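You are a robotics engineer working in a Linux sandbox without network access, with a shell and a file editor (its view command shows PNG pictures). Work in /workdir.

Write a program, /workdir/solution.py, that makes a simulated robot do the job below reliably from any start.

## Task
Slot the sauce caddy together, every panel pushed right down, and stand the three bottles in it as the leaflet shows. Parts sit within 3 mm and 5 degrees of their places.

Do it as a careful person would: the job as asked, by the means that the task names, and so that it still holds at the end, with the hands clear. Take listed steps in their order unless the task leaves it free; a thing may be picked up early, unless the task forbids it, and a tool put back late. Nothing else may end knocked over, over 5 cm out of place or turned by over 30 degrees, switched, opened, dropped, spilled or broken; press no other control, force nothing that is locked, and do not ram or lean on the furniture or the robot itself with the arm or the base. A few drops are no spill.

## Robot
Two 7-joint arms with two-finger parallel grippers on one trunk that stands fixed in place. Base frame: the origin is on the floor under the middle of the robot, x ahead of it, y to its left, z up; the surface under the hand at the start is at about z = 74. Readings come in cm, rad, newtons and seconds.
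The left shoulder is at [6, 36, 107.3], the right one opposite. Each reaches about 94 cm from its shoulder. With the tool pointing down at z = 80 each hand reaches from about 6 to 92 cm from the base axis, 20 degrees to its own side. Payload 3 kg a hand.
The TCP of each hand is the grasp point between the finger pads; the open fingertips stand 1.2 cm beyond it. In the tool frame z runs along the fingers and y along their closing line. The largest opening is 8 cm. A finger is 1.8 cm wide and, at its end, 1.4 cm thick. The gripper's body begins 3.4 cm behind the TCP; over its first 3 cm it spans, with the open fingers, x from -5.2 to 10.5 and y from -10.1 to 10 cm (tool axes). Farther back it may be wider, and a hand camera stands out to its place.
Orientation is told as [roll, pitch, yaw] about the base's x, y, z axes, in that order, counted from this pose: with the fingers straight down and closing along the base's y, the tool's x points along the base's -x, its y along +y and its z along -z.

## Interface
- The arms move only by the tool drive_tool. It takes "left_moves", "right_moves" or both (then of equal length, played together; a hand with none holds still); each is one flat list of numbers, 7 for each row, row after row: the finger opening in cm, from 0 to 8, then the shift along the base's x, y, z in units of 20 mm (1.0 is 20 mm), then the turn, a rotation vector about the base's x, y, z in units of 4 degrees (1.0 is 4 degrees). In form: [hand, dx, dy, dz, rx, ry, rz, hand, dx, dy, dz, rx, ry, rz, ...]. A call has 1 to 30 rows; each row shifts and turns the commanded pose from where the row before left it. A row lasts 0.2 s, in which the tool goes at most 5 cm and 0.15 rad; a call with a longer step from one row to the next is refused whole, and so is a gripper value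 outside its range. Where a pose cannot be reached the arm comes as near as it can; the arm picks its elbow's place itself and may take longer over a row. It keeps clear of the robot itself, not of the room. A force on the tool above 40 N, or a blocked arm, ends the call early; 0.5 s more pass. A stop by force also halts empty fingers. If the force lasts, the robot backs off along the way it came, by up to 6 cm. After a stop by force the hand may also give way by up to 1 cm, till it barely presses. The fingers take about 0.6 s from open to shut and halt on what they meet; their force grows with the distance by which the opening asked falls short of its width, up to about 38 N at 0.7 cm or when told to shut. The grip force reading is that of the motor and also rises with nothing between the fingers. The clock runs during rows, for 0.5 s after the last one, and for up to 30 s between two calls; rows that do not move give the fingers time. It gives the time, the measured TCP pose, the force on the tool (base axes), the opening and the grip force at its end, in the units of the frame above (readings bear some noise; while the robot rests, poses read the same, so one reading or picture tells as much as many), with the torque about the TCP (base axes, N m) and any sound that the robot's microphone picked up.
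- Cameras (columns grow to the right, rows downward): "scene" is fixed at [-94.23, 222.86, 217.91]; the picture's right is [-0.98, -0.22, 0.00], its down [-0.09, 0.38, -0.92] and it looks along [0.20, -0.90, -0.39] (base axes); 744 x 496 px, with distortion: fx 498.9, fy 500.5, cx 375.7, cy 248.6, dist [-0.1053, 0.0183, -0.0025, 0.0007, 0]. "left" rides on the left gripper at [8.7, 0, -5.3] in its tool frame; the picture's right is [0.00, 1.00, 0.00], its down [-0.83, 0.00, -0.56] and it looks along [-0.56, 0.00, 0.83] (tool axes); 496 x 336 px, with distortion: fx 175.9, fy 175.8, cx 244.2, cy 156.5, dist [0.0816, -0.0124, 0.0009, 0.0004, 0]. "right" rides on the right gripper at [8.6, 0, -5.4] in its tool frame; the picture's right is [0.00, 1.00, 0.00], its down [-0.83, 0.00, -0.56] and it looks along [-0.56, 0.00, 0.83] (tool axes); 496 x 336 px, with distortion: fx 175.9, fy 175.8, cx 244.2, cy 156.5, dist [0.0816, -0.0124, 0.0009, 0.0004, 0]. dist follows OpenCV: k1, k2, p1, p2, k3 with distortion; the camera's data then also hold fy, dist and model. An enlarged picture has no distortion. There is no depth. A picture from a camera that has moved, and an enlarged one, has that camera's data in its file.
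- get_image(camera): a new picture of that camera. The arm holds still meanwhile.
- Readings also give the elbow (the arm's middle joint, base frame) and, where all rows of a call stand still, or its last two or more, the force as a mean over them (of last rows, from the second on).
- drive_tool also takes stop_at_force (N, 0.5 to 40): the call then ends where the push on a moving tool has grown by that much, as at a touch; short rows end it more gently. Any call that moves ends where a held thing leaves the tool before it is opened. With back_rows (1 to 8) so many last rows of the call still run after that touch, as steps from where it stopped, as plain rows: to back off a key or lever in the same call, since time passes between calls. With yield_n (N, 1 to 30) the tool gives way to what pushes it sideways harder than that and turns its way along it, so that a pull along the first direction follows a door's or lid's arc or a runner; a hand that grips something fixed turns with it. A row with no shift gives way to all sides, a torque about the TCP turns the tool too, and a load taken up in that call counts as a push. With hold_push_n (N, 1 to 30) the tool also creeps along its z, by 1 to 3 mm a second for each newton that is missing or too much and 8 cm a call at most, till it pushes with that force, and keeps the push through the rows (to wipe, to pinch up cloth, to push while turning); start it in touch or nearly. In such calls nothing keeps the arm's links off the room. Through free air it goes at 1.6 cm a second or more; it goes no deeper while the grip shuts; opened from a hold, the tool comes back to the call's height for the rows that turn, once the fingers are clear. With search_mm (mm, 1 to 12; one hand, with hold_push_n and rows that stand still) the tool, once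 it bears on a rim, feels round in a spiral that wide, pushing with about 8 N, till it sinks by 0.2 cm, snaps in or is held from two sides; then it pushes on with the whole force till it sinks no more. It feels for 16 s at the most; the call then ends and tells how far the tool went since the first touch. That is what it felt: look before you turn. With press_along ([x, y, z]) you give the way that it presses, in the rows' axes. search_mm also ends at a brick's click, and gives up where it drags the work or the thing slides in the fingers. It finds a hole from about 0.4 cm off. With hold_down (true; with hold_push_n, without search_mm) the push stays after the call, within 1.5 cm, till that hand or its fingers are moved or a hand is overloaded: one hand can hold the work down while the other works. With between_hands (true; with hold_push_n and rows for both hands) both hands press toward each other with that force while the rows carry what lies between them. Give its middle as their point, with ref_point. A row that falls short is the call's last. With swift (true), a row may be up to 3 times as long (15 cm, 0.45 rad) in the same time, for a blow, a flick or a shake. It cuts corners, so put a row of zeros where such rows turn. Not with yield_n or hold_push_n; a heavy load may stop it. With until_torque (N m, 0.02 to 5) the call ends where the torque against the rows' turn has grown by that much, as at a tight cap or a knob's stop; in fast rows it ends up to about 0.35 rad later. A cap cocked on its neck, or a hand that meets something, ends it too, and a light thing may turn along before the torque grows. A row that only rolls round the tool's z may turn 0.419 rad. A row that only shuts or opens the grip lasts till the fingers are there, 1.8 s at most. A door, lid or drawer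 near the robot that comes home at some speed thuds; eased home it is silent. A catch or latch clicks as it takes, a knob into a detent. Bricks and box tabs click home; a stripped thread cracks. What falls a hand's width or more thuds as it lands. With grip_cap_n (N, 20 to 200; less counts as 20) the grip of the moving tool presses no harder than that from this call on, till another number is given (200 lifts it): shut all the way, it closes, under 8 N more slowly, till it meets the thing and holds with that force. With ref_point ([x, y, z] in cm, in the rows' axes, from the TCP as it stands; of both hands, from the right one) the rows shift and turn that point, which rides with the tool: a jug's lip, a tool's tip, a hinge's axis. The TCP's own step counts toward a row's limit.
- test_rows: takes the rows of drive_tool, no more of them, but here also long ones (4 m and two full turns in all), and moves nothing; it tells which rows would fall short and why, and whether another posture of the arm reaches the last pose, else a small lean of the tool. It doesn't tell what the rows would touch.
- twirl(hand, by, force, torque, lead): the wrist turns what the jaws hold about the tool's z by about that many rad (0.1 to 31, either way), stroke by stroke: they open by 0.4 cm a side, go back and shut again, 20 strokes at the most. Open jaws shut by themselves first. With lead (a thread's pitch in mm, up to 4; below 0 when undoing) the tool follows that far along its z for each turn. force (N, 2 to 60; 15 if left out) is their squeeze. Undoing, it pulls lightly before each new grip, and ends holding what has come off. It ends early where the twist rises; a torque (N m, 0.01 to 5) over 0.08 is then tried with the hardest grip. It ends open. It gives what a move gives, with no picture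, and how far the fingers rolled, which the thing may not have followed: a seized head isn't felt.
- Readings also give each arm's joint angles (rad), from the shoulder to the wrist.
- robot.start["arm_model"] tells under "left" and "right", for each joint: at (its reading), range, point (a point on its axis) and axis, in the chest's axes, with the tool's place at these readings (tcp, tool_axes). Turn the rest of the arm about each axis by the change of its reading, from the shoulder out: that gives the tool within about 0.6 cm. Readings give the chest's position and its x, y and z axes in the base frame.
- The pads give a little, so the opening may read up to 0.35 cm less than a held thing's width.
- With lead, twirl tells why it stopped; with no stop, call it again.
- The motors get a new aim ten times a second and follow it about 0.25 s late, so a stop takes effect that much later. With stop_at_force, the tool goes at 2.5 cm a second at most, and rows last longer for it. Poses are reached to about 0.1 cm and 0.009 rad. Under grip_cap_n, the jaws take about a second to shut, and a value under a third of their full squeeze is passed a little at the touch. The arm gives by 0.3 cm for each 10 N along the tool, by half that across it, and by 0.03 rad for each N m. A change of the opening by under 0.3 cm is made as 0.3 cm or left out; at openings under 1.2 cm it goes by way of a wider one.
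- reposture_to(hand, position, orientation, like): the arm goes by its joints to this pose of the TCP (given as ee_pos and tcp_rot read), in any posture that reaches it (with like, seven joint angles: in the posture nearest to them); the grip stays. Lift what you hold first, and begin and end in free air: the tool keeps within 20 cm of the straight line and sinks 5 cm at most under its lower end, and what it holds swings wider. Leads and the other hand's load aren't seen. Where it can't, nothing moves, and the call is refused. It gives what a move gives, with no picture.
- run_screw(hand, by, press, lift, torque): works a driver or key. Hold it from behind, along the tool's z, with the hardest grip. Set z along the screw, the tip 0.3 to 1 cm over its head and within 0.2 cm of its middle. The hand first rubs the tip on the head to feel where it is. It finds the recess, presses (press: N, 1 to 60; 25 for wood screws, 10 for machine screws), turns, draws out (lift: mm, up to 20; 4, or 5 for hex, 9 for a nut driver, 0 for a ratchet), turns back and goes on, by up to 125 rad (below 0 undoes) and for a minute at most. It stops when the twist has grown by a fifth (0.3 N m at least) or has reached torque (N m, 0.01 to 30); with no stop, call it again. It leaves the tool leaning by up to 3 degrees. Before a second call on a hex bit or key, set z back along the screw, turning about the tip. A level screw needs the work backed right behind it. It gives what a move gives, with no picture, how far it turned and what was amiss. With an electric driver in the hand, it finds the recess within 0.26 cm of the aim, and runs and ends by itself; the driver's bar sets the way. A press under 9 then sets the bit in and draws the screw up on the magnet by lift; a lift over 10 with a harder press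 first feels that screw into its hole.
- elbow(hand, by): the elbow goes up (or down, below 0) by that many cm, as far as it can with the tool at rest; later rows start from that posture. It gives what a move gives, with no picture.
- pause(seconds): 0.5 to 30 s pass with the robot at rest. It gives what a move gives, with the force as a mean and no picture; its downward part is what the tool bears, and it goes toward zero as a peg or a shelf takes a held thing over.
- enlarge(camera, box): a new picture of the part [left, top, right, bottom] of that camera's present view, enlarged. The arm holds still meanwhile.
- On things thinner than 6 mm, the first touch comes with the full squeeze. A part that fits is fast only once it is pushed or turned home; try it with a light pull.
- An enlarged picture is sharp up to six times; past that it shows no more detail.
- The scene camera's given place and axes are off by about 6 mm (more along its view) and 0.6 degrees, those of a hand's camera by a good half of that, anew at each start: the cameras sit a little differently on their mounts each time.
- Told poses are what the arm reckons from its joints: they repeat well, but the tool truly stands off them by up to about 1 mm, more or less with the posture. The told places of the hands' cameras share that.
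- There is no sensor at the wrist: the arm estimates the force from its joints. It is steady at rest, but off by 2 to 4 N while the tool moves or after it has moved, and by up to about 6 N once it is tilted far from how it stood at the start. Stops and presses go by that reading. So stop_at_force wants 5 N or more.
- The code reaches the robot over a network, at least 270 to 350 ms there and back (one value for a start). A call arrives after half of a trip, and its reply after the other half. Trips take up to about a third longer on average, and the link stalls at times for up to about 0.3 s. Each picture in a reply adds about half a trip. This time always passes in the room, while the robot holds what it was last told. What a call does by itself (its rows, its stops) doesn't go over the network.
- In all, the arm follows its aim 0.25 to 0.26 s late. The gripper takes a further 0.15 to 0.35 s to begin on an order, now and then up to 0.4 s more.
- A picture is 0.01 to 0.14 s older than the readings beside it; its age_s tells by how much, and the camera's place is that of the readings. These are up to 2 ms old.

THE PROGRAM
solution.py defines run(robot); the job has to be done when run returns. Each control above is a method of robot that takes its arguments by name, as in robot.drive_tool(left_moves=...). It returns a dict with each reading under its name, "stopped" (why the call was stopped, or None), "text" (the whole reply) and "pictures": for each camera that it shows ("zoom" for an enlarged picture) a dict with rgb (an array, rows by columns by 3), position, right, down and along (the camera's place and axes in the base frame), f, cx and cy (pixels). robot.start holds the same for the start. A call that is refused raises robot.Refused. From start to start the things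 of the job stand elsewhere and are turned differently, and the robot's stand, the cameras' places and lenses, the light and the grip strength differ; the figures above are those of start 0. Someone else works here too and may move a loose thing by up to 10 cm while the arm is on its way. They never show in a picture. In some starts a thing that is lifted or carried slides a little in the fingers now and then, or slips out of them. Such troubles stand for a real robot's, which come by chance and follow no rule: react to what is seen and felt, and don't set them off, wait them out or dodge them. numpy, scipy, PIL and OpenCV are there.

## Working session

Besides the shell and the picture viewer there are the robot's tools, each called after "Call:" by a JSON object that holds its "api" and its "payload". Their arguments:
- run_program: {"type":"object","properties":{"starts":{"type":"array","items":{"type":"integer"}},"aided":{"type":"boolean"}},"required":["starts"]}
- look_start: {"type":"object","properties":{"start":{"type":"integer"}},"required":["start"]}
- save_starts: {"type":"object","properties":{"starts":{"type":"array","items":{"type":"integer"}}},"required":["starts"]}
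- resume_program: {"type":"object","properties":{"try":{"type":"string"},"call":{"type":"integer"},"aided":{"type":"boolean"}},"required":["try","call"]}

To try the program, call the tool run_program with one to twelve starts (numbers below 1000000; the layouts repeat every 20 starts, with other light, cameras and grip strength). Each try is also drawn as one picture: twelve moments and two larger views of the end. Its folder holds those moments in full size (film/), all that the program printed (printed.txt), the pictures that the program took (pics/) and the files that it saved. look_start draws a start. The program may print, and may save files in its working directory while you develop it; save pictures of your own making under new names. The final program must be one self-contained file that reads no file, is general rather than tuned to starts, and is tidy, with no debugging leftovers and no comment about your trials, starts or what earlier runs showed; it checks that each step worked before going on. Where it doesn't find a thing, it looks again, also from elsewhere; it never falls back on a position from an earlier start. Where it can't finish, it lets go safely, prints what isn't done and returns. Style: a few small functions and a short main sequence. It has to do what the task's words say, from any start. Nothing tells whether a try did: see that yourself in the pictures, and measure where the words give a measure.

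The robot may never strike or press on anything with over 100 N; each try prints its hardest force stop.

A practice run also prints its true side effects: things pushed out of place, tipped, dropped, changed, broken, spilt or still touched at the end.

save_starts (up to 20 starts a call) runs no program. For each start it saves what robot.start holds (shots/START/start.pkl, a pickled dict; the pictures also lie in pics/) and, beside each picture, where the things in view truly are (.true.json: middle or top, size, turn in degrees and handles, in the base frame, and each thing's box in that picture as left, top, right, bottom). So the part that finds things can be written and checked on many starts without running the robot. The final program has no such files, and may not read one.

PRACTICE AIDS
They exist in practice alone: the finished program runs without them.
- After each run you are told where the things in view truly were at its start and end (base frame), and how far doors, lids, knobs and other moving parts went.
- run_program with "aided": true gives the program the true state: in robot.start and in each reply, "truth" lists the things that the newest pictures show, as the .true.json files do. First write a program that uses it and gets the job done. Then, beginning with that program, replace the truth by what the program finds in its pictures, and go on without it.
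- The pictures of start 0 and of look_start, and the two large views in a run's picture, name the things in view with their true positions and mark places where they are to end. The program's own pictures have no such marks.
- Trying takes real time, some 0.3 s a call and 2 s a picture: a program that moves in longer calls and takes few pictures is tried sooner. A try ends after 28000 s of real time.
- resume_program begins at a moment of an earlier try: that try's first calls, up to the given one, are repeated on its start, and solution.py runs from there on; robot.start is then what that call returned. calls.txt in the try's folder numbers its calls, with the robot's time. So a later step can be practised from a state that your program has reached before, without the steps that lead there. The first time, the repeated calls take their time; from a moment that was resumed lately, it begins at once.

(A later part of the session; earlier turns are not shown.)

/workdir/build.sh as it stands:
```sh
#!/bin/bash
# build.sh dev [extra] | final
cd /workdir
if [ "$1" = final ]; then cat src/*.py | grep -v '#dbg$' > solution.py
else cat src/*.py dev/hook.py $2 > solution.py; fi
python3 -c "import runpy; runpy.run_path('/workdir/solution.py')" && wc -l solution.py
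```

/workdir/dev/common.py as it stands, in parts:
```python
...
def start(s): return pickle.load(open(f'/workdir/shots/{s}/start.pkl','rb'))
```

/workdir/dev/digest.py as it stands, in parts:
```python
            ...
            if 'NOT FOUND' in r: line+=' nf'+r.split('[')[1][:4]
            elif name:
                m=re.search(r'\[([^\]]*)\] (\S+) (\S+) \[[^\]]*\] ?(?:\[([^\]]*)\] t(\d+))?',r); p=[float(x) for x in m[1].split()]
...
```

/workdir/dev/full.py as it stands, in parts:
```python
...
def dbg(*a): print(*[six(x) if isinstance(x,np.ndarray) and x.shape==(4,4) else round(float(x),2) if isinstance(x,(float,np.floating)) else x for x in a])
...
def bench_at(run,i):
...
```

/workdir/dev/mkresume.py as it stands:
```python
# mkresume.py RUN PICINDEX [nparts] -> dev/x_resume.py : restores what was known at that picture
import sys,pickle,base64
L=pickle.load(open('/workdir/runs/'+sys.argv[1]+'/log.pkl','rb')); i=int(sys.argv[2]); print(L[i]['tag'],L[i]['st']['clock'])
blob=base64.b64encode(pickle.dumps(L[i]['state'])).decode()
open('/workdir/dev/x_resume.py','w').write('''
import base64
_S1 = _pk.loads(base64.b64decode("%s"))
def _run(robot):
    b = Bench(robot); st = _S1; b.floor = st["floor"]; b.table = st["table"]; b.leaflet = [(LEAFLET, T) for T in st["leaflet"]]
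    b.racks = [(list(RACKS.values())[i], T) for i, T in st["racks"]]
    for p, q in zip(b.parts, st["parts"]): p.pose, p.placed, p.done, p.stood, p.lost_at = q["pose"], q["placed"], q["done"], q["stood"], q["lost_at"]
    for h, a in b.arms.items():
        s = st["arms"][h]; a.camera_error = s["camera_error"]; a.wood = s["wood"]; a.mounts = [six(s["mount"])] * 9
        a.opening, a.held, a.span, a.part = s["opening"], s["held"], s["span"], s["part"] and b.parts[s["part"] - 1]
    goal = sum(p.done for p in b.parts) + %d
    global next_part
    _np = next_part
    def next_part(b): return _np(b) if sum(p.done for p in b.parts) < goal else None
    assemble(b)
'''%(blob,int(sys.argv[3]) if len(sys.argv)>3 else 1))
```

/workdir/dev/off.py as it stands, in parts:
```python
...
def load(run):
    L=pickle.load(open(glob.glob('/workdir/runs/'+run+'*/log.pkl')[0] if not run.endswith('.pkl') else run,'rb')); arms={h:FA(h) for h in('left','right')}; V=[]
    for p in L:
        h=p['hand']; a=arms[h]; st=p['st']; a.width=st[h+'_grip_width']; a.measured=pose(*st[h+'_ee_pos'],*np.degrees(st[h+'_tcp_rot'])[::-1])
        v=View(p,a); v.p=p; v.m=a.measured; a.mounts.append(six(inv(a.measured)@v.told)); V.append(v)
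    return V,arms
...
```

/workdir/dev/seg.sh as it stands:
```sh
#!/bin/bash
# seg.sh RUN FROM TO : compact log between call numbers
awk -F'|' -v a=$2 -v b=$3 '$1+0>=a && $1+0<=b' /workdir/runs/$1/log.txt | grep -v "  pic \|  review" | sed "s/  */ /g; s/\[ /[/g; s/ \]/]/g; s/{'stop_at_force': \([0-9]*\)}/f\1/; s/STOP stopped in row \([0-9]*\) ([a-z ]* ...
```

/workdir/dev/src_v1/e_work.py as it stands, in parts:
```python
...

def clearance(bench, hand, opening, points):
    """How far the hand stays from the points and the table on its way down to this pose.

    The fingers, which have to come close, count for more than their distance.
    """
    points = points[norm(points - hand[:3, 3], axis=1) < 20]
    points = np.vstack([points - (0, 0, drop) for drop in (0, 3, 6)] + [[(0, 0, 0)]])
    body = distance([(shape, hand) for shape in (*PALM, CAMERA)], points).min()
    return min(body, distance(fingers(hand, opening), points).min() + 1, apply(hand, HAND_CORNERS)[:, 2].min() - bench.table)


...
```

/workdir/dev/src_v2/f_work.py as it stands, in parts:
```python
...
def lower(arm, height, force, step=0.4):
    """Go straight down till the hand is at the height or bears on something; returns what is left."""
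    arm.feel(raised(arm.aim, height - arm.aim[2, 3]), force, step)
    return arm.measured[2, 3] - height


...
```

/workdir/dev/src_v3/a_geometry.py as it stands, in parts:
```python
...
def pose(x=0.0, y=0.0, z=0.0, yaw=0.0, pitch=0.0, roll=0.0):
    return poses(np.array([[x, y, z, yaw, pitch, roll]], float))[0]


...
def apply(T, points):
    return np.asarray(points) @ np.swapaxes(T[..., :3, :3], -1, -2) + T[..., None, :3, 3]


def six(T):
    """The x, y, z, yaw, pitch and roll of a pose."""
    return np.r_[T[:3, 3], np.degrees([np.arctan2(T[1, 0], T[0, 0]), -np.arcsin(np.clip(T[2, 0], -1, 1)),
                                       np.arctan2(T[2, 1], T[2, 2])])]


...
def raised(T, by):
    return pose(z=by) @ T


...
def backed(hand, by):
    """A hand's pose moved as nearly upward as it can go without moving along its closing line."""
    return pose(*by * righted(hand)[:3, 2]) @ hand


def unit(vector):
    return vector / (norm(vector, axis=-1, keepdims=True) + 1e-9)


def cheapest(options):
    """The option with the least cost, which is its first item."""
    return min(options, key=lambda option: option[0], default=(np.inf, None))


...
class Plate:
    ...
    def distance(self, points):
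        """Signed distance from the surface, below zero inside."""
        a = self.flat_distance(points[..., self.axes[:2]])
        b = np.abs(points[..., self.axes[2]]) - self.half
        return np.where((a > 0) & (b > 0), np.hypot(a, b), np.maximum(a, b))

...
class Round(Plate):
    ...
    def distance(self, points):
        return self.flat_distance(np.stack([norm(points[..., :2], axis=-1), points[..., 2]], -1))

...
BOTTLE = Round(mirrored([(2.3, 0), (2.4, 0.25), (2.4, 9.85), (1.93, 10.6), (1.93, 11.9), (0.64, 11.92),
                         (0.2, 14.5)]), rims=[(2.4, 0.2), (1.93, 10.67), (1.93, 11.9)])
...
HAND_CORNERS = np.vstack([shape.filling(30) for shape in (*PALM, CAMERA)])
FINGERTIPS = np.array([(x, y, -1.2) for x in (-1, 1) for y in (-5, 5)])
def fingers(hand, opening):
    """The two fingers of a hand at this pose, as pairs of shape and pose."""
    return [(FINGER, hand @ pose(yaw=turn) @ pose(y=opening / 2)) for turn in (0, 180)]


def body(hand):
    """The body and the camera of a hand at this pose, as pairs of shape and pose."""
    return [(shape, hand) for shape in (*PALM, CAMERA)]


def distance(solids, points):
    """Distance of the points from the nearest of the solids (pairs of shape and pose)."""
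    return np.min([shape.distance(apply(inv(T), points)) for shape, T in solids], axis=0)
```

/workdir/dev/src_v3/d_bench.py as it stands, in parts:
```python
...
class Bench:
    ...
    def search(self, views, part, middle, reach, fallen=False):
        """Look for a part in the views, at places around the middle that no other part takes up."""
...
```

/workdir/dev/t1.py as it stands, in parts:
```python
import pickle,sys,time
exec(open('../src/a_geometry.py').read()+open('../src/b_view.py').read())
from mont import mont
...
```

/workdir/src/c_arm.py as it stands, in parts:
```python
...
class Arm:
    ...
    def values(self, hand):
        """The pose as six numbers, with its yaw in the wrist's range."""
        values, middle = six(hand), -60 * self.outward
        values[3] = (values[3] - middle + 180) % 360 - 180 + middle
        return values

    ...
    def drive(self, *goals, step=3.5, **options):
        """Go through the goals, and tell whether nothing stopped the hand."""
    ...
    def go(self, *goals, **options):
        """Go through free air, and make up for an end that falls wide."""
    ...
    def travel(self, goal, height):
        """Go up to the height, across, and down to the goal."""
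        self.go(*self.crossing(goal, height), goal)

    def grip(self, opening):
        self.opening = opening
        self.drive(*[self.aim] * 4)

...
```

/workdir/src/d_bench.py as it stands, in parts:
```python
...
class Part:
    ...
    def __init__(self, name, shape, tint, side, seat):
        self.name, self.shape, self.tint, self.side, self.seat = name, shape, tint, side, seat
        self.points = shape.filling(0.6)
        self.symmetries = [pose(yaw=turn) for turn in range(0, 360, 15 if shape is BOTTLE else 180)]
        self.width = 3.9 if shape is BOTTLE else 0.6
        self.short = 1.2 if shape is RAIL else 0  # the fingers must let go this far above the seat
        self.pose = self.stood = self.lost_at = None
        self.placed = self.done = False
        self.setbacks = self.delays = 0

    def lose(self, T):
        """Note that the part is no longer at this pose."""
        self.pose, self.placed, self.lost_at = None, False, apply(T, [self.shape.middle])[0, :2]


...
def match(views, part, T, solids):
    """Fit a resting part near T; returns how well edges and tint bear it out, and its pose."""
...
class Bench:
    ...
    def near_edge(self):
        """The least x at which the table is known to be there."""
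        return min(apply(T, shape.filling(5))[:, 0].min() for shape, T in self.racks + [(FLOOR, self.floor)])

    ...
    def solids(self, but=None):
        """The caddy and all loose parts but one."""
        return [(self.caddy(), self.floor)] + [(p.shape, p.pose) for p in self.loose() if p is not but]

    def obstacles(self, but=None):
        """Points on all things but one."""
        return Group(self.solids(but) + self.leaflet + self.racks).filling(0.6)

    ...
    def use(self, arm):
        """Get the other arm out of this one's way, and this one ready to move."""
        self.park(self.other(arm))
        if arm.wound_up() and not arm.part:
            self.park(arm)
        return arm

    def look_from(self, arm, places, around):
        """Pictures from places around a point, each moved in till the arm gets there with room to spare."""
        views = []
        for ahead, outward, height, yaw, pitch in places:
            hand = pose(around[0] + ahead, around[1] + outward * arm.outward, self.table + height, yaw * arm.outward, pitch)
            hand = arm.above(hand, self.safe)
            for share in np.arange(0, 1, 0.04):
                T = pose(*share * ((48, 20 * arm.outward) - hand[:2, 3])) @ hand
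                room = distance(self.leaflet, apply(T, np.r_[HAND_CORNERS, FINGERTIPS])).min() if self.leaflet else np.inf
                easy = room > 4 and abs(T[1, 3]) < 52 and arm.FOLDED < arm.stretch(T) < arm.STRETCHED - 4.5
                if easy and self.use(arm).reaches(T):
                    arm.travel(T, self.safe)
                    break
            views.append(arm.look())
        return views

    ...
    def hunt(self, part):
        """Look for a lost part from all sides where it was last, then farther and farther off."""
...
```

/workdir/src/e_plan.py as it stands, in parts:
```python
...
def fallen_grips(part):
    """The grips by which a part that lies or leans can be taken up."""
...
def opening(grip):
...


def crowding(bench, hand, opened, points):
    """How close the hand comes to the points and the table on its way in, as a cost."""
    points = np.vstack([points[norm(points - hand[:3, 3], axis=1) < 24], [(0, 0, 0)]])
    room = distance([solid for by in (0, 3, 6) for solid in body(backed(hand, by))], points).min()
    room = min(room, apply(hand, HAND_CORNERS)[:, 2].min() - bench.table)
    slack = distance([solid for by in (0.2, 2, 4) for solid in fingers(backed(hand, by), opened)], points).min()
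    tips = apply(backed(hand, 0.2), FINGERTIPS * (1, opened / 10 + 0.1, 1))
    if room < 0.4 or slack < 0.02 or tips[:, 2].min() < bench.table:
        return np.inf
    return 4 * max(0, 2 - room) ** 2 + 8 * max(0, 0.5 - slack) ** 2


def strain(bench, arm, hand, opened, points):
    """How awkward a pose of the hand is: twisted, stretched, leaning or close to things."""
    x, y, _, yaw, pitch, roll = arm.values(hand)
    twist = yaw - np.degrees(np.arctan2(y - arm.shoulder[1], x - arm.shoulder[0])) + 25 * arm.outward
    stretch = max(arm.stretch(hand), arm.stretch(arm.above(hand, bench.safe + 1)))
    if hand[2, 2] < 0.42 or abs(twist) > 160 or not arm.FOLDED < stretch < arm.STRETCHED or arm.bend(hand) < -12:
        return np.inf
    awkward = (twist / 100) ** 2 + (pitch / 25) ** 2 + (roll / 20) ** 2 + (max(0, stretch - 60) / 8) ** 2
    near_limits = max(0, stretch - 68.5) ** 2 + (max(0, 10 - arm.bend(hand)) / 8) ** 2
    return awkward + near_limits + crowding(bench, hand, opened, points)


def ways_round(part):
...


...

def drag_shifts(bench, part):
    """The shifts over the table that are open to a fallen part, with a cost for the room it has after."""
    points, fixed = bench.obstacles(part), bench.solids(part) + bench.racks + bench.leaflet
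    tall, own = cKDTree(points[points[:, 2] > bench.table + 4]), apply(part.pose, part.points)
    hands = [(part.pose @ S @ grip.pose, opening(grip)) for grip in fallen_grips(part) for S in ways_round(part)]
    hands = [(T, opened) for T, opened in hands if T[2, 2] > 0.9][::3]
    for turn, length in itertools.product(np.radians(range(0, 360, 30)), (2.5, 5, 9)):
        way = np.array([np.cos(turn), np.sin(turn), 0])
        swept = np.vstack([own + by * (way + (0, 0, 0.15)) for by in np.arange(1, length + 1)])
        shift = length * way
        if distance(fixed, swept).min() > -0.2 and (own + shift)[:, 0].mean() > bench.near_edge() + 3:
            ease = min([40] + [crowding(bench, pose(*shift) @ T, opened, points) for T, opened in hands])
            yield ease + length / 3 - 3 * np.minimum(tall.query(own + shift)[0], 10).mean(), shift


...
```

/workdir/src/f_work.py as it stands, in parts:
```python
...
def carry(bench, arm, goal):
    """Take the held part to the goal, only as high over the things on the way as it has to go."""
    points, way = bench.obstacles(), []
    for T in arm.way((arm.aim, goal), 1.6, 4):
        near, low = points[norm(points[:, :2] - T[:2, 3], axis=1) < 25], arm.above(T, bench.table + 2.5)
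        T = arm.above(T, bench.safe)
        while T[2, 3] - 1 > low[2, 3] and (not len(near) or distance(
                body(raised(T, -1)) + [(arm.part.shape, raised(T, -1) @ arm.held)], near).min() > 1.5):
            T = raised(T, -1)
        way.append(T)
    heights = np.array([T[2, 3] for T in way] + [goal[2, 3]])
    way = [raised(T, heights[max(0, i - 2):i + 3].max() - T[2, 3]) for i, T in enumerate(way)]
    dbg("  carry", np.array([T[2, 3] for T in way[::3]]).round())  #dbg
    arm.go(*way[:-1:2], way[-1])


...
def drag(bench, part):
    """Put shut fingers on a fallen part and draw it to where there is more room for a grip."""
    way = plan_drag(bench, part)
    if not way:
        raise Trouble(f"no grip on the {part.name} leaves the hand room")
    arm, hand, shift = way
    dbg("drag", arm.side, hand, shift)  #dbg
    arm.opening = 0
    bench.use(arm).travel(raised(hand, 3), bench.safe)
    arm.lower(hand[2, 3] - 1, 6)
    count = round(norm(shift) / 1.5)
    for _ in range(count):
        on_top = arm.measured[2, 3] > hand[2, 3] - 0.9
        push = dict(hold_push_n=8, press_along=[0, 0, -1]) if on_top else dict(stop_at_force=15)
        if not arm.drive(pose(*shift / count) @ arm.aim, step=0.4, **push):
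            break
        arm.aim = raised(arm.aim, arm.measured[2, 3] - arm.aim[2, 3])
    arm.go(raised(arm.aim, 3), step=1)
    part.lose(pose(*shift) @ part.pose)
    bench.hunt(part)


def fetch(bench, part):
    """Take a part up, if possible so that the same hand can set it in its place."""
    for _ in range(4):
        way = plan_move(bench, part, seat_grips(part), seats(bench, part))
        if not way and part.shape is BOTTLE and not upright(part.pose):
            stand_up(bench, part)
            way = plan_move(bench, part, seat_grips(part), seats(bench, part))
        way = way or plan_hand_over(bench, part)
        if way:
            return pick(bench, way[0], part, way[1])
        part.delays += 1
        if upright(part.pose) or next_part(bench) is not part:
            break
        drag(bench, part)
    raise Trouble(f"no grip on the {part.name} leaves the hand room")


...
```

```bash
cd /workdir && python3 - <<'E'
def sub(f,old,new,cnt=1):
    s=open(f).read(); assert s.count(old)>=1,(f,old[:60]); open(f,'w').write(s.replace(old,new,cnt))
def between(f,a,b,new):
    s=open(f).read(); i=s.index(a); j=s.index(b,i) if b else len(s); open(f,'w').write(s[:i]+new+s[j:])
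f='src/e_plan.py'
between(f,"def drag_shifts(",None,'''def slope(part):
    """The level vector along which a fallen panel rises, as long as its rise for each cm."""
    normal = part.pose[:3, 1] * np.sign(part.pose[2, 1])
    return -normal * (1, 1, 0) / max(normal[2], 0.3) * (part.shape is not BOTTLE)


def drag_shifts(bench, part):
    """The shifts that are open to a fallen part, each with a cost for how it can be gripped after."""
    points, fixed = bench.obstacles(part), bench.solids(part) + bench.racks + bench.leaflet
    tall, own = cKDTree(points[points[:, 2] > bench.table + 2]), apply(part.pose, part.points)
    flat = part.pose
    if norm(slope(part)) > 0.3:
        flat = pose(*part.pose[:2, 3], bench.table + 0.9, six(flat)[3], 0, 90 * np.sign(flat[2, 1]))
    hands = [(flat @ S @ grip.pose, opening(grip)) for grip in fallen_grips(part) for S in ways_round(part)]
    hands = [(T, opened) for T, opened in hands if T[2, 2] > 0.8][::4]
    for turn in six(flat)[3] + np.arange(0, 360, 22.5):
        way = pose(yaw=turn)[:3, 0]
        climb = way + (0, 0, max(0.15, way @ slope(part)))
        clear = [distance(fixed, own + by * climb).min() > -0.3 for by in range(1, 17)]
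        for length in (3, 6, 10, 16):
            moved = apply(pose(*length * way) @ flat, part.points)
            if all(clear[:length]) and moved[:, 0].mean() > bench.near_edge() + 3:
                ease = min([30] + [strain(bench, arm, pose(*length * way) @ T, opened, points)
                                   for T, opened in hands for arm in bench.arms.values()])
                repeats = sum(abs(way @ earlier) > 0.9 for earlier in part.drags)
                room = np.minimum(tall.query(moved)[0], 8).mean()
                yield ease + length / 4 + 8 * repeats - 2 * room, length * way


def drag_spots(part, shift):
    """Where a fingertip may take hold of a fallen part to shift it so, each with a cost."""
    if part.shape is BOTTLE:  # behind its crest, as it rolls
        across = unit(np.cross(part.pose[:3, 2], (0, 0, 1)))
        spots = apply(part.pose, [(0, 0, z) for z in (2.5, 5.5, 8.5)]) + (0, 0, 2.4) - across * (across @ unit(shift))
        return zip((3, 0, 3), spots)
    spots = apply(part.pose, list(itertools.product((-5, -1.6, 1.6, 5), [0], (0.7, 2.8, 4.9)))) + (0, 0, 0.3)
    offsets = spots - spots.mean(0)
    return zip(norm(np.cross(offsets, unit(shift)), axis=1) - offsets @ (0.1 * unit(shift) + 3 * slope(part)), spots)


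def plan_drag(bench, part):
    """An arm, where to put its shut fingers on a fallen part, and how to shift that; or None."""
    points, with_part, options = bench.obstacles(part), bench.obstacles(), []
    for cost, shift in sorted(drag_shifts(bench, part), key=lambda option: option[0])[:8]:
        dbg("    shift", cost, shift)  #dbg
        for (dislike, spot), arm, turn in itertools.product(drag_spots(part, shift), bench.arms.values(), range(0, 360, 30)):
            hand = pose(*spot, turn) @ pose(z=1.2)
            more = strain(bench, arm, raised(hand, 1.5), 0, with_part)
            if more < np.inf:
                more += max(strain(bench, arm, pose(*share * shift) @ raised(hand, 0.7), 0, points) for share in (0.5, 1))
                options.append((cost + dislike + more / 2, (arm, hand, shift)))
    return cheapest(option for option in options if option[0] < np.inf)[1]


''')
sub('src/d_bench.py','''        self.setbacks = self.delays = 0
''','''        self.setbacks, self.delays, self.drags = 0, 0, []
''')
sub('src/f_work.py','''    arm.opening = 0
    bench.use(arm).travel(raised(hand, 3), bench.safe)''','''    part.drags.append(unit(shift))
    arm.opening = 0
    bench.use(arm).travel(raised(hand, 3), bench.safe)''')
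sub('src/f_work.py','''on_top = arm.measured[2, 3] > hand[2, 3] - 0.9''','''on_top = part.shape is not BOTTLE or arm.measured[2, 3] > hand[2, 3] - 0.9''')
E
grep "search side\|search end\|search mayo" runs/023_start40/log.txt runs/022_start48/log.txt | sed 's/  */ /g' | cut -c1-150 | sed -n '5,6p;38,60p' | tail -8
cat > /tmp/t7.py <<'E'
exec(open('/workdir/dev/full.py').read())
def case(run,c):
    last=None
    for l in open('/workdir/runs/'+run+'/log.txt'):
        m=re.search(r'  pic (\d+)',l)
        if m: last=int(m[1])
        m=re.match(r'%d\|\d+ search ([a-z ]+) \[([^\]]*)\]'%c,l)
        if m: break
    b,V=bench_at(run,last); part=[p for p in b.parts if p.name==m[1] and p.pose is None and not p.placed][0]; part.pose=pose(*map(float,m[2].split())); print(run,'pic',last,part.name,six(part.pose))
    return b,V,part
if __name__=='__main__':
  for run,c in (('023_start40',378),('023_start40',482),('023_start42',183),('023_start49',154)):
    b,V,part=case(run,c); t=time.time(); w=plan_drag(b,part); print(w and (w[0].side,six(w[1]),w[2]),time.time()-t)
E
python3 /tmp/t7.py
```

```text
runs/022_start48/log.txt:63|111 search mayonnaise bottle [65.49 34.58 74.89 0. -0. 0. ] 0.78 False [0.78 0.46 0.42 0.4 0.38] [-0.09 0.02 -0.04] t0
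runs/022_start48/log.txt:180|328 search end panel [ 52.12 24.18 75.59 2.8 -0.43 102.76] 0.79 False [0.79 0.44 0.32 0.28 0.28] [-0.03 0.01 0. ] t103
runs/022_start48/log.txt:292|555 search side rail [ 61.25 -1.72 81.04 -83.94 0.02 0.23] 0.74 False [0.74 0.57 0.54 0.41 0.38] [-0.04 0.02 -0.04] t0
runs/022_start48/log.txt:355|683 search side rail [ 53.24 -14.46 79.26 93.14 -19.82 91.79] 0.76 False [0.91 0.89 0.76 0.6 0.38] [ 0.17 -0.02 0.02] t92
runs/022_start48/log.txt:389|760 search side rail [ 53.28 -14.17 79.31 92.72 -20.09 92.09] 0.78 False [0.91 0.86 0.78 0.56 0.5 ] [ 0.13 -0. 0.09] t92
runs/022_start48/log.txt:576|1125 search mayonnaise bottle [ 62.19 21.49 76.85 -143.51 90. 0. ] 0.71 False [0.71 0.71 0.62 0.62 0.48] [-0.06 0.03 0.05
runs/022_start48/log.txt:598|1187 search mayonnaise bottle [ 62.42 20.82 76.4 -152.66 90. 0. ] 0.83 False [0.83 0.82 0.62 0.62 0.52] [ 0.02 0.01 -0. ]
runs/022_start48/log.txt:621|1253 search mayonnaise bottle [ 53.79 20.81 76.36 -152.71 90. 0. ] 0.86 False [0.86 0.86 0.65 0.56 0.39] [0.05 0.02 0.04]
023_start40 pic 90 side rail [ 62.35 -11.04  74.64  20.17   2.74  89.56]
    shift -7.91 [-15.02  -5.52   0.  ]
    shift -7.74 [-9.39 -3.45  0.  ]
    shift -5.06 [14.52 -6.72  0.  ]
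    shift 0.92 [ 9.08 -4.2   0.  ]
    shift 19.72 [ 2.03 -2.21  0.  ]
    shift 19.74 [ 2.72 -1.26  0.  ]
    shift 20.29 [ 3.   -0.12  0.  ]
    shift 20.41 [ 5.45 -2.52  0.  ]
('right', array([ 58.63, -15.39,  76.4 ,  90.  ,  -0.  ,   0.  ]), array([-15.02,  -5.52,   0.  ])) 30.00682830810547
023_start40 pic 114 side rail [ 71.12 -13.06  74.08   6.6    0.29  90.09]
    shift 18.78 [-2.89  0.82  0.  ]
    shift 19.26 [-2.35  1.86  0.  ]
    shift 19.78 [2.98 0.34 0.  ]
    shift 19.83 [ 2.89 -0.82  0.  ]
    shift 19.85 [-1.46  2.62  0.  ]
    shift 19.94 [2.62 1.46 0.  ]
    shift 20.26 [1.86 2.35 0.  ]
    shift 20.35 [-0.34  2.98  0.  ]
('right', array([ 69.85, -16.03,  75.58,  90.  ,  -0.  ,   0.  ]), array([-2.89,  0.82,  0.  ])) 23.498056173324585
023_start42 pic 47 end panel [49.92 31.05 75.58  2.17  0.65 57.99]
    shift -7.85 [ -5.56 -15.     0.  ]
    shift -6.78 [-6.8  -7.33  0.  ]
    shift 21.41 [-3.47 -9.38  0.  ]
    shift 22.84 [ 0.23 -6.    0.  ]
    shift 22.89 [ 0.38 -9.99  0.  ]
    shift 23.33 [ 2.5  -5.45  0.  ]
    shift 23.36 [-2.08 -5.63  0.  ]
    shift 24.24 [ 1.25 -2.73  0.  ]
('left', array([ 48.51,  26.84,  79.7 , -60.  ,  -0.  ,   0.  ]), array([ -5.56, -15.  ,   0.  ])) 48.025428771972656
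023_start49 pic 38 end panel [ 52.4   30.57  76.79 178.49  -0.34  55.07]
    shift -4.42 [ -0.26 -10.     0.  ]
    shift -3.54 [-9.34 -3.58  0.  ]
    shift 7.09 [-7.25 -6.88  0.  ]
    shift 9.1 [-6.88  7.25  0.  ]
    shift 20.09 [-5.73 14.94  0.  ]
    shift 21.49 [ -0.42 -15.99   0.  ]
    shift 25.27 [ 2.06 -2.18  0.  ]
    shift 25.35 [ 1.07 -2.8   0.  ]
('left', array([ 50.92,  34.63,  81.11, -30.  ,  -0.  ,   0.  ]), array([ -0.26, -10.  ,   0.  ])) 32.62750816345215
```

```bash
cd /workdir && python3 - <<'E'
def sub(f,old,new,cnt=1):
    s=open(f).read(); assert s.count(old)>=1,(f,old[:60]); open(f,'w').write(s.replace(old,new,cnt))
def between(f,a,b,new):
    s=open(f).read(); i=s.index(a); j=s.index(b,i) if b else len(s); open(f,'w').write(s[:i]+new+s[j:])
f='src/e_plan.py'
between(f,"def crowding(","def strain(",'''def crowding(bench, hand, opened, points):
    """How close the hand comes to the points and the table on its way in, as a cost."""
    lowest = apply(hand, HAND_CORNERS)[:, 2].min()
    tips = apply(backed(hand, 0.2), FINGERTIPS * (1, opened / 10 + 0.1, 1))
    if lowest < bench.table + 0.4 or tips[:, 2].min() < bench.table:
        return np.inf
    offsets = np.abs(points[:, :2] - hand[:2, 3]).max(1)
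    by_fingers = points[(offsets < opened / 2 + 6) & (points[:, 2] > tips[:, 2].min() - 1.5)]
    slack = clearance([solid for by in (0.2, 2, 4) for solid in fingers(backed(hand, by), opened)], by_fingers)
    if slack < 0.02:
        return np.inf
    by_body = points[(offsets < 24) & (points[:, 2] > lowest - 2)]
    room = min(clearance([solid for by in (0, 3, 6) for solid in body(backed(hand, by))], by_body), lowest - bench.table)
    return np.inf if room < 0.4 else 4 * max(0, 2 - room) ** 2 + 8 * max(0, 0.5 - slack) ** 2


''')
sub('src/a_geometry.py','''for shape, T in solids], axis=0)
''','''for shape, T in solids], axis=0)


def clearance(solids, points):
    """The least distance between any of the points and any of the solids."""
    return distance(solids, points).min() if len(solids) and len(points) else np.inf
''')
sub(f,'''bench.table + 0.9, six(flat)[3]''','''bench.table + 1, six(flat)[3]''')
sub(f,'''        clear = [distance(fixed, own + by * climb).min() > -0.3 for by in range(1, 17)]''','''        clear = [clearance(fixed, own + by * climb) > -0.3 for by in range(1, 17)]''')
sub(f,'''            if all(clear[:length]) and moved[:, 0].mean() > bench.near_edge() + 3:''','''            if all(clear[:length]) and clearance(fixed, raised_points(moved)) > -0.3 and moved[:, 0].mean() > edge + 3:'''.replace("raised_points(moved)","moved + (0, 0, 0.4)"))
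sub(f,'''    flat = part.pose
''','''    flat, edge = part.pose, bench.near_edge()
''')
sub(f,'''                more += max(strain(bench, arm, pose(*share * shift) @ raised(hand, 0.7), 0, points) for share in (0.5, 1))
                options.append((cost + dislike + more / 2, (arm, hand, shift)))''','''                move = shift - (0, 0, (spot[2] - bench.table - 1.3) * (norm(slope(part)) > 0.3))
                more += max(strain(bench, arm, pose(*share * move) @ raised(hand, 0.7), 0, points) for share in (0.5, 1))
                options.append((cost + dislike + more / 2, (arm, hand, move)))''')
between('src/f_work.py',"    arm, hand, shift = way","def fetch(",'''    arm, hand, move = way
    dbg("drag", arm.side, hand, move)  #dbg
    shift, count = move * (1, 1, 0), round(norm(move[:2]) / 1.5)
    part.drags.append(unit(shift))
    arm.opening = 0
    bench.use(arm).travel(raised(hand, 3), bench.safe)
    arm.lower(hand[2, 3] - 1, 6)
    for _ in range(count):
        on_top = arm.measured[2, 3] > hand[2, 3] + move[2] - 0.9
        push = dict(hold_push_n=8, press_along=[0, 0, -1]) if on_top else dict(stop_at_force=15)
        if not arm.drive(pose(*shift / count) @ arm.aim, step=0.4, **push):
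            break
        arm.aim = raised(arm.aim, arm.measured[2, 3] - arm.aim[2, 3])
    arm.go(raised(arm.aim, 3), step=1)
    part.lose(pose(*shift) @ part.pose)
    bench.hunt(part)


''')
sub('src/f_work.py','''(not len(near) or distance(
                body(raised(T, -1)) + [(arm.part.shape, raised(T, -1) @ arm.held)], near).min() > 1.5):''','''clearance(
                body(raised(T, -1)) + [(arm.part.shape, raised(T, -1) @ arm.held)], near) > 1.5:''')
sub('src/d_bench.py','''room = distance(self.leaflet, apply(T, np.r_[HAND_CORNERS, FINGERTIPS])).min() if self.leaflet else np.inf''','''room = clearance(self.leaflet, apply(T, np.r_[HAND_CORNERS, FINGERTIPS]))''')
E
python3 /tmp/t7.py | grep -v "^    shift 2\|^    shift 1[0-9]"; grep -n "pic 90 \|pic 84 \|pic 85 " runs/023_start40/log.txt; grep -n "pic 41 \|pic 42 \|pic 47 " runs/023_start42/log.txt; head -3 runs/023_start40/calls.txt;  grep -n "get_image" runs/023_start40/calls.txt | sed -n '85,86p;91p'; grep -n "get_image" runs/023_start42/calls.txt | sed -n '42,43p;48p'
```

```text
023_start40 pic 90 side rail [ 62.35 -11.04  74.64  20.17   2.74  89.56]
    shift -7.74 [-9.39 -3.45  0.  ]
    shift -5.06 [14.52 -6.72  0.  ]
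    shift 0.92 [ 9.08 -4.2   0.  ]
('left', array([ 58.63, -15.39,  76.4 , -60.  ,  -0.  ,   0.  ]), array([-9.39, -3.45,  0.  ])) 14.34628963470459
023_start40 pic 114 side rail [ 71.12 -13.06  74.08   6.6    0.29  90.09]
('right', array([ 69.85, -16.03,  75.58,  90.  ,  -0.  ,   0.  ]), array([-2.89,  0.82,  0.  ])) 11.057080745697021
023_start42 pic 47 end panel [49.92 31.05 75.58  2.17  0.65 57.99]
    shift -7.13 [-6.8  -7.33  0.  ]
('left', array([ 48.51,  26.84,  79.7 , -30.  ,  -0.  ,   0.  ]), array([-6.8 , -7.33, -3.3 ])) 8.24923825263977
023_start49 pic 38 end panel [ 52.4   30.57  76.79 178.49  -0.34  55.07]
('left', array([ 50.92,  34.63,  81.11, -60.  ,  -0.  ,   0.  ]), array([-5.73, 14.94, -4.64])) 1.6022307872772217
453:351|698   pic 84 right
469:363|725   pic 85 right
479:378|741   pic 90 right
194:158|325   pic 41 left
208:168|342   pic 42 left
218:183|358   pic 47 left
1 2.7 s drive_tool
2 3.0 s test_rows
3 5.5 s drive_tool
353:353 698.2 s get_image
366:366 725.3 s get_image
381:381 741.0 s get_image
158:158 325.7 s get_image
169:169 342.1 s get_image
184:184 358.8 s get_image
```

```bash
cd /workdir && python3 - <<'E'
def sub(f,old,new,cnt=1):
    s=open(f).read(); assert s.count(old)>=1,(f,old[:60]); open(f,'w').write(s.replace(old,new,cnt))
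f='src/e_plan.py'
sub(f,'''        climb = way + (0, 0, max(0.15, way @ slope(part)))
        clear = [clearance(fixed, own + by * climb) > -0.3 for by in range(1, 17)]''','''        climb = max(0.15, way @ slope(part))
        clear = [clearance(fixed, own + by * way + (0, 0, min(3, by * climb))) > -0.2 for by in range(1, 17)]''')
sub(f,"moved + (0, 0, 0.4)) > -0.3","moved + (0, 0, 0.7)) > -0.2")
E
python3 /tmp/t7.py | grep -v "^    shift 2"; python3 dev/mkresume.py 023_start42 42 1 && ./build.sh dev dev/x_resume.py;  sed -n 158,163p runs/023_start42/calls.txt; dev/seg.sh 023_start42 158 166
```

```text
023_start40 pic 90 side rail [ 62.35 -11.04  74.64  20.17   2.74  89.56]
    shift -7.91 [-15.02  -5.52   0.  ]
    shift -7.74 [-9.39 -3.45  0.  ]
    shift -5.06 [14.52 -6.72  0.  ]
    shift 0.92 [ 9.08 -4.2   0.  ]
    shift 19.72 [ 2.03 -2.21  0.  ]
    shift 19.74 [ 2.72 -1.26  0.  ]
('right', array([ 58.63, -15.39,  76.4 ,  90.  ,  -0.  ,   0.  ]), array([-15.02,  -5.52,   0.  ])) 13.766315460205078
023_start40 pic 114 side rail [ 71.12 -13.06  74.08   6.6    0.29  90.09]
    shift 19.26 [-2.35  1.86  0.  ]
    shift 19.78 [2.98 0.34 0.  ]
    shift 19.83 [ 2.89 -0.82  0.  ]
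    shift 19.85 [-1.46  2.62  0.  ]
    shift 19.94 [2.62 1.46 0.  ]
('right', array([ 66.48, -16.42,  75.6 ,  90.  ,  -0.  ,   0.  ]), array([2.98, 0.34, 0.  ])) 11.437129735946655
023_start42 pic 47 end panel [49.92 31.05 75.58  2.17  0.65 57.99]
    shift -7.82 [ -5.56 -15.     0.  ]
    shift -7.13 [-6.8  -7.33  0.  ]
('left', array([ 48.51,  26.84,  79.7 , -30.  ,  -0.  ,   0.  ]), array([ -5.56, -15.  ,  -3.3 ])) 11.312578916549683
023_start49 pic 38 end panel [ 52.4   30.57  76.79 178.49  -0.34  55.07]
('left', array([ 50.92,  34.63,  81.11, -60.  ,  -0.  ,   0.  ]), array([ -0.42, -15.99,  -4.64])) 1.7351560592651367
c168 341.7
1683 solution.py
158 325.7 s get_image
159 326.5 s test_rows
160 329.6 s drive_tool
161 331.3 s drive_tool
162 333.0 s drive_tool
163 334.9 s drive_tool
158|325 held [0.15 0.05 -4.23 -0.06 -0.16 -0.22] 0.83 true [0.19 0.03 0.01] t0 1
158|325 seat 0.2
159|325 carry [84. 84. 90. 90. 88. 88. 88. 88. 84.]
159|325 INDUCED [53.16 27.41 89.7]
160|331 l 14 [53.16 27.41 89.7] [-29.79 0.4 0.17] F [0.6, 0.9, 0.1] w 0.0 21.5 STOP induced slip 
160|331 TROUBLE the left hand was stopped on its way
160|331 ===== end panel
161|333 l 4 [53.16 27.41 89.7] [-29.79 0.4 0.17] F [0.6, 0.9, 0.0] w 0.0 22.2 
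162|335 l 4 [53.16 27.41 89.7] [-29.79 0.4 0.17] F [0.6, 0.9, 0.1] w 1.19 0.1 
163|336 l 3 [53.14 27.31 93.67] [-29.79 0.4 0.17] F [0.3, 0.7, -0.8] w 1.19 0.1 
164|338 l 1 [53.15 27.32 93.67] [-29.79 0.4 0.17] F [0.3, 0.5, -0.8] w 1.19 0.0 
165|339 r 1 [44.04 -49.99 107.97] [0. 0.11 0.17] F [0.6, -0.9, 0.9] w 7.99 0.1 
```

```bash
cd /workdir && python3 - <<'E'
s=open('dev/mkresume.py').read()
s=s.replace(s[s.index("L=pickle.load"):s.index("open('/workdir/dev/x_resume.py'")],'''S={}
for a in sys.argv[2:]:
    run,i=a.split(':'); i=int(i); L=pickle.load(open('/workdir/runs/'+run+'/log.pkl','rb')); S[L[i]['st']['clock']]=L[i]['state']
    print(run,'call',[l for l in open('/workdir/runs/'+run+'/calls.txt') if 'get_image' in l][i].strip(),L[i]['st']['clock'])
blob=base64.b64encode(pickle.dumps(S)).decode()
''').replace("st = _S1;","st = _S1[min(_S1, key=lambda c: abs(c - robot.start['clock']))];").replace("int(sys.argv[3]) if len(sys.argv)>3 else 1","int(sys.argv[1])").replace("RUN PICINDEX [nparts]","NPARTS RUN:PIC ...")
open('dev/mkresume.py','w').write(s)
E
python3 dev/mkresume.py 1 023_start42:42 023_start40:85 023_start49:33 && ./build.sh dev dev/x_resume.py; grep "pic 3[23] " runs/023_start49/log.txt
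```

```text
023_start42 call 169 342.1 s get_image 341.7
023_start40 call 366 725.3 s get_image 725.0
023_start49 call 140 266.3 s get_image 266.0
1683 solution.py
129|250   pic 32 left
139|266   pic 33 left
```

Call:
{"api": "resume_program", "payload": {"try": "023_start42", "call": 169, "aided": true}}

```text
start 42: the program ran to its end; ended at 730 s after 161 calls; force stops 0; side effects: none; picture: runs/024_start42/film.png
truly, at the start (base frame, cm): caddy floor middle [59.9, 9.0, 74.7], turned -2.0 degrees; end panel middle [46.6, 41.0, 78.2], turned -89.0 degrees; divider panel middle [46.8, 31.8, 78.2], turned -89.0 degrees; divider panel middle [47.0, 27.2, 78.2], turned -89.0 degrees; end panel middle [46.7, 36.4, 78.2], turned -89.0 degrees; side rail middle [47.5, -26.3, 77.7], turned -94.0 degrees; side rail middle [53.4, -26.7, 77.7], turned -94.0 degrees; handle panel middle [61.4, -27.3, 81.5], turned -94.0 degrees; ketchup bottle middle [63.9, 24.1, 82.1], turned -99.0 degrees; mustard bottle middle [52.5, 56.3, 76.4], turned -176.0 degrees; mayonnaise bottle middle [64.3, 34.6, 82.1], turned -89.0 degrees; caddy divider board middle [53.3, 34.3, 75.4], turned -89.0 degrees; caddy rail board middle [57.4, -27.0, 75.2], turned -94.0 degrees; sauce caddy leaflet middle [84.0, 8.5, 87.3], turned -88.0 degrees
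truly, at the end (base frame, cm): caddy floor middle [56.2, 8.9, 74.7], turned -2.0 degrees; end panel middle [66.4, 8.5, 77.6], turned 178.0 degrees; divider panel middle [59.6, 8.8, 77.6], turned 178.0 degrees; divider panel middle [52.8, 9.0, 77.6], turned 178.0 degrees; end panel middle [47.7, 23.2, 76.5], turned 92.0 degrees; side rail middle [47.5, -26.3, 77.7], turned -94.0 degrees; side rail middle [53.4, -26.7, 77.7], turned -94.0 degrees; handle panel middle [61.4, -27.3, 81.5], turned -94.0 degrees; ketchup bottle middle [62.4, 22.7, 82.1], turned -98.0 degrees; mustard bottle middle [52.5, 56.3, 76.4], turned -176.0 degrees; mayonnaise bottle middle [62.5, 33.2, 82.1], turned -88.0 degrees; sauce caddy leaflet middle [84.0, 8.5, 87.3], turned -88.0 degrees; caddy divider board middle [51.5, 32.8, 75.4], turned -88.0 degrees; caddy rail board middle [57.4, -27.0, 75.2], turned -94.0 degrees; dehumidifier fan middle [68.0, -74.0, 91.0], turned to -0.0 degrees (shut 0.0, open 360.0)
truly, parts that move: dehumidifier fan turns from 0 (shut) to 360 (open) degrees: -0 at the start, -0 to -0 on the way, -0 at the end
Setback: something near the end panel has been moved.
```

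Call:
{"api": "resume_program", "payload": {"try": "023_start40", "call": 366, "aided": true}}

```text
start 40: the program ran to its end; ended at 947 s after 97 calls; force stops 0; side effects: none; picture: runs/025_start40/film.png
truly, at the start (base frame, cm): caddy floor middle [63.0, -0.5, 74.7], turned 14.0 degrees; end panel middle [51.0, 32.4, 78.2], turned -86.0 degrees; divider panel middle [51.6, 23.2, 78.2], turned -86.0 degrees; divider panel middle [51.9, 18.6, 78.2], turned -86.0 degrees; end panel middle [51.3, 27.8, 78.2], turned -86.0 degrees; side rail middle [50.6, -29.5, 77.7], turned -117.0 degrees; side rail middle [56.0, -32.2, 77.7], turned -117.0 degrees; handle panel middle [63.1, -35.8, 81.5], turned -117.0 degrees; ketchup bottle middle [66.8, 17.2, 82.1], turned 51.0 degrees; mustard bottle middle [71.0, 49.0, 76.4], turned 5.0 degrees; mayonnaise bottle middle [68.9, 26.7, 82.1], turned -86.0 degrees; sauce caddy leaflet middle [91.3, -6.9, 87.3], turned -97.0 degrees; caddy rail board middle [59.5, -34.0, 75.2], turned -117.0 degrees; caddy divider board middle [58.0, 25.9, 75.4], turned -86.0 degrees
truly, at the end (base frame, cm): caddy floor middle [63.1, -1.2, 74.7], turned 14.0 degrees; end panel middle [53.2, -3.7, 77.6], turned -166.0 degrees; divider panel middle [59.8, -2.0, 77.6], turned 14.0 degrees; divider panel middle [66.4, -0.4, 77.6], turned -166.0 degrees; end panel middle [73.0, 1.3, 77.6], turned -166.0 degrees; side rail middle [64.7, -7.2, 78.2], turned 14.0 degrees; side rail middle [55.6, -32.5, 77.7], turned -115.0 degrees; handle panel middle [63.1, -1.2, 82.0], turned -166.0 degrees; ketchup bottle middle [66.9, 17.1, 82.1], turned 51.0 degrees; mustard bottle middle [71.0, 49.0, 76.4], turned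 5.0 degrees; mayonnaise bottle middle [68.9, 26.6, 82.1], turned -86.0 degrees; sauce caddy leaflet middle [91.3, -6.9, 87.3], turned -97.0 degrees; caddy rail board middle [59.2, -34.2, 75.2], turned -115.0 degrees; caddy divider board middle [58.0, 25.8, 75.4], turned -86.0 degrees; dehumidifier fan middle [73.0, -79.0, 91.0], turned to -0.0 degrees (shut 0.0, open 360.0)
truly, parts that move: dehumidifier fan turns from 0 (shut) to 360 (open) degrees: -0 at the start, -0 to -0 on the way, -0 at the end
```

Call:
{"api": "resume_program", "payload": {"try": "023_start49", "call": 140, "aided": true}}

```text
start 49: the program ran to its end; ended at 406 s after 65 calls; force stops 0; side effects: none; picture: runs/026_start49/film.png
truly, at the start (base frame, cm): caddy floor middle [58.0, 6.0, 74.7], turned -90.0 degrees; end panel middle [49.3, 40.0, 78.2], turned -91.0 degrees; divider panel middle [49.1, 30.8, 78.2], turned -91.0 degrees; divider panel middle [49.0, 26.2, 78.2], turned -91.0 degrees; end panel middle [49.2, 35.4, 78.2], turned -91.0 degrees; side rail middle [48.6, -20.5, 77.7], turned -91.0 degrees; side rail middle [54.6, -20.6, 77.7], turned -91.0 degrees; handle panel middle [62.6, -20.7, 81.5], turned -91.0 degrees; ketchup bottle middle [65.2, 22.3, 82.1], turned 8.0 degrees; mustard bottle middle [61.9, 43.1, 82.1], turned -156.0 degrees; mayonnaise bottle middle [66.7, 32.7, 82.1], turned -91.0 degrees; caddy rail board middle [58.6, -20.6, 75.2], turned -91.0 degrees; caddy divider board middle [55.7, 32.9, 75.4], turned -91.0 degrees; sauce caddy leaflet middle [86.1, 5.3, 87.3], turned -90.0 degrees
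truly, at the end (base frame, cm): caddy floor middle [58.1, 6.0, 74.7], turned -90.0 degrees; end panel middle [58.1, -4.2, 77.7], turned -90.0 degrees; divider panel middle [58.2, 9.4, 77.6], turned -90.0 degrees; divider panel middle [58.2, 2.6, 77.6], turned -90.0 degrees; end panel middle [49.2, 35.6, 78.3], turned -92.0 degrees; side rail middle [48.6, -20.5, 77.7], turned -91.0 degrees; side rail middle [54.6, -20.6, 77.7], turned -91.0 degrees; handle panel middle [62.6, -20.7, 81.5], turned -91.0 degrees; ketchup bottle middle [65.2, 22.4, 82.1], turned 8.0 degrees; mustard bottle middle [61.9, 43.2, 82.1], turned -156.0 degrees; mayonnaise bottle middle [66.7, 32.7, 82.1], turned -91.0 degrees; caddy rail board middle [58.6, -20.6, 75.2], turned -91.0 degrees; sauce caddy leaflet middle [86.1, 5.3, 87.3], turned -90.0 degrees; dehumidifier fan middle [68.0, -74.0, 91.0], turned to -0.0 degrees (shut 0.0, open 360.0); caddy divider board middle [55.7, 33.0, 75.4], turned -92.0 degrees
truly, parts that move: dehumidifier fan turns from 0 (shut) to 360 (open) degrees: -0 at the start, -0 to -0 on the way, -0 at the end
```

```bash
cd /workdir && sed -i "s/            elif name:/            elif name or 1:/" dev/digest.py && python3 dev/digest.py 024 025 026; dev/seg.sh 024_start42 0 200 170 | grep -v "hold_push\|shift\|  floor\| l [0-9]* \[\| r [0-9]* \[" | head -40
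```

```text
##### 024_start42
 | end f:end(50,31,76 t58 0.68 e0.2) DRAG@18 f:end(45,39,76 t0 0.76 e0.1) !50[something near end has been moved] nf0.72 nf0.72 f:end(48,25,77 t113 0.73 e0.2) f:ket(62,23,75 t0 0.74 e0.1) UNW real 498 s cpu 247 s
##### 025_start40
 | sid f:sid(62,-11,75 t88 0.67 e0.1) DRAG@18 f:sid(48,-16,75 t87 0.68 e0.2) r16 MEET h@79(0.96 e0.5 #0) h@84(0.94 e0.6 #0) h@86(0.94 e0.6 #0) real 345 s cpu 156 s
##### 026_start49
 | end f:end(52,31,77 t56 0.75 e0.1) r38 MEET UNW real 179 s cpu 60 s
0|342 ===== end panel
18|361 floor [56.23 8.94 74.59 -1.97 -0. 0.] 0.68
18|361 search end panel [49.93 31.04 75.59 2.18 0.6 57.96] 0.68 False [0.75 0.68 0.62 0.58 0.44] [0.19 -0.04 0.11] t58
18|361 drag left [48.51 26.83 79.71 -30. -0. 0.] [-6.8 -7.33 -3.32]
20|398 l 14 f6 [48.57 26.77 80.11] [-29.91 0.11 -0.23] F [-0.6, 0.6, 0.8] w 0.0 22.4 TOUCH9
47|433 floor [56.26 8.93 74.54 -2. -0. 0.] 0.72
47|433 search end panel [44.56 39.45 75.89 2.4 -0. 0.] 0.76 False [0.76 0.73 0.51 0.49 0.47] [0.14 -0.05 0.06] t0
48|433 plan end panel left 0.23 grip [0. 0. 4.3 0. -0. 0.] pick [44.56 39.45 80.19 2.4 -0. 0.] place [66.45 8.58 79.54 -92. -0. 0.] 64 64
50|468 pick view [44.57 39.46 75.89 2.47 -0. 0.] 0.84 true [0.13 -0.06 0.06] t0
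50|468 TROUBLE something near the end panel has been moved
50|468 ===== end panel
71|491 floor [56.21 8.93 74.6 -2.01 -0. 0.] 0.69
71|491 search end panel NOT FOUND [0.72 0.72 0.72 0.5 0.38]
92|547 floor [56.21 8.94 74.6 -1.96 -0. 0.] 0.66
92|547 search end panel NOT FOUND [0.72 0.45 0.43 0.18 0.13]
111|602 floor [56.23 8.96 74.57 -1.92 -0. 0.] 0.71
111|602 search end panel [48.19 25.27 77.33 -15.08 7.37 112.74] 0.73 False [0.76 0.73 0.46 0.46 0.44] [0.16 -0.1 0.13] t113
130|655 floor [56.23 8.95 74.6 -1.95 -0. 0.] 0.68
130|655 search ketchup bottle [62.26 22.74 74.76 -93.96 -0. 0.] 0.74 False [0.74 0.74 0.74 0.14 0.13] [0.14 -0.04 0.09] t0
131|655 plan end panel left 0.23 grip [0. 0. 4.3 0. -0. 0.] pick [44.58 39.46 80.19 2.36 -0. 0.] place [66.43 8.6 79.6 -91.95 -0. 0.] 64 64
133|670 pick view [44.55 39.41 75.89 2.37 -0. 0.] 0.88 true [0.15 -0.01 0.06] t0
135|674 pick view [44.56 39.42 75.89 2.39 -0. 0.] 0.86 true [0.14 -0.02 0.06] t0
136|677 l 4 f8 [44.65 39.35 81.11] [2.18 0. -0.11] F [0.6, 1.5, 0.3] w 2.58 0.0 
137|678 l 5 f6 [44.68 39.41 80.18] [2.29 0. -0.11] F [2.0, 1.3, -0.7] w 2.58 0.0 
140|682 held [-0.13 0.08 -4.22 0.05 0.05 0.13] 0.79 true [0.18 -0.04 0.03] t0 1
140|682 seat 0.18
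141|682 carry [84. 84. 84. 93. 93. 88. 93. 93. 85.]
144|690 held [-0.13 0.07 -4.23 -0.02 -0.12 0.13] 0.79 true [0.11 -0.13 0.02] t0 1
144|690 floor [56.27 8.97 74.61 -1.91 -0. 0.] 0.76
146|692 held [-0.13 0.07 -4.22 -0.02 -0.15 0.13] 0.78 true [0.14 -0.08 0.08] t0 1
146|692 floor [56.29 8.98 74.59 -1.91 -0. 0.] 0.72
147|694 aim [66.41 8.5 79.51 -91.89 0.15 -0.13] off [-0.03 -0.06 1.64 -0.12 0.13 -0.1]
148|696 l 10 f7 [66.39 8.5 80.69] [-92.07 0.17 -0.23] F [-0.1, 1.8, 0.6] w 0.61 28.4 TOUCH4
150|703 l 8 f9 [66.34 8.53 79.57] [-92.02 0.17 -0.23] F [1.0, 1.8, 0.8] w 0.61 27.9 TOUCH8
150|703 left 0.56
154|714 repos l 0 {'hand': 'left', 'position': [np.float64(44.0), np.float64(50.0), np.float64(107.89483079914612)], 'like': [0, -0.5, 0, 2.4, 0, 1, 0], 'orientation': [0
157|723 l 9 f14 [66.63 11.72 82.24] [-92.02 -0.17 -0.17] F [0.8, 1.6, 0.8] w 0.0 21.5 TOUCH9
160|729 l 9 f14 [66.4 5.63 82.25] [-92.02 0. 0.52] F [1.3, 1.4, -0.7] w 0.0 21.5 TOUCH8
161|730 proud [0.15 0.16]
161|730 real 498 s cpu 247 s
```

```bash
cd /workdir && python3 - <<'E'
import glob,re
seen=set()
for f in sorted(glob.glob('runs/0*/log.txt')):
    L=[re.sub(r'\s+',' ',l) for l in open(f)]; name='';tg=None;P=None;npick=0
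    for i,l in enumerate(L):
        if '=====' in l: name=l.split('===== ')[1][:8]
        m=re.match(r'(\d+)\|(\d+) drive ([lr]) (\d+) (\{.*\})? ?\[([^\]]*)\].* w (\S+) (\S+)',l)
        if not m: continue
        p=[float(x) for x in m[6].split()]
        if m[4]=='4' and float(m[8])>15 and float(m[7])>.3 and not m[5]: tg=int(m[2]); P=p
        if 'left the tool' in l and tg:
            row=re.search(r'in row (\d+)',l); nxt=[x for x in L[i:i+70] if ' search ' in x and 'NOT' not in x][:1]
            key=(f.split('start')[1][:2],name,round(P[0]))
            print(f[5:16],name,'row %s/%s'%(row and row[1],m[4]),'dt',int(m[2])-tg,'dz %.0f dxy %.0f'%(p[2]-P[2],((p[0]-P[0])**2+(p[1]-P[1])**2)**.5),nxt[0].split()[-1] if nxt else '', '(again)' if key in seen else ''); seen.add(key)
E
```

```text
016_start6/ divider  row 2/2 dt 1 dz 3 dxy 0  
017_start1/ divider  row 1/15 dt 2 dz 4 dxy 0 0.29] 
017_start2/ divider  row 5/5 dt 9 dz 4 dxy 21 0.18] 
017_start6/ divider  row 2/2 dt 2 dz 3 dxy 0 ] (again)
017_start8/ divider  row 15/15 dt 6 dz 17 dxy 34 ] 
018_start21 divider  row 13/13 dt 6 dz 10 dxy 33  Traceback (most recent call last):
  File "<stdin>", line 6, in <module>
IndexError: list index out of range
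```

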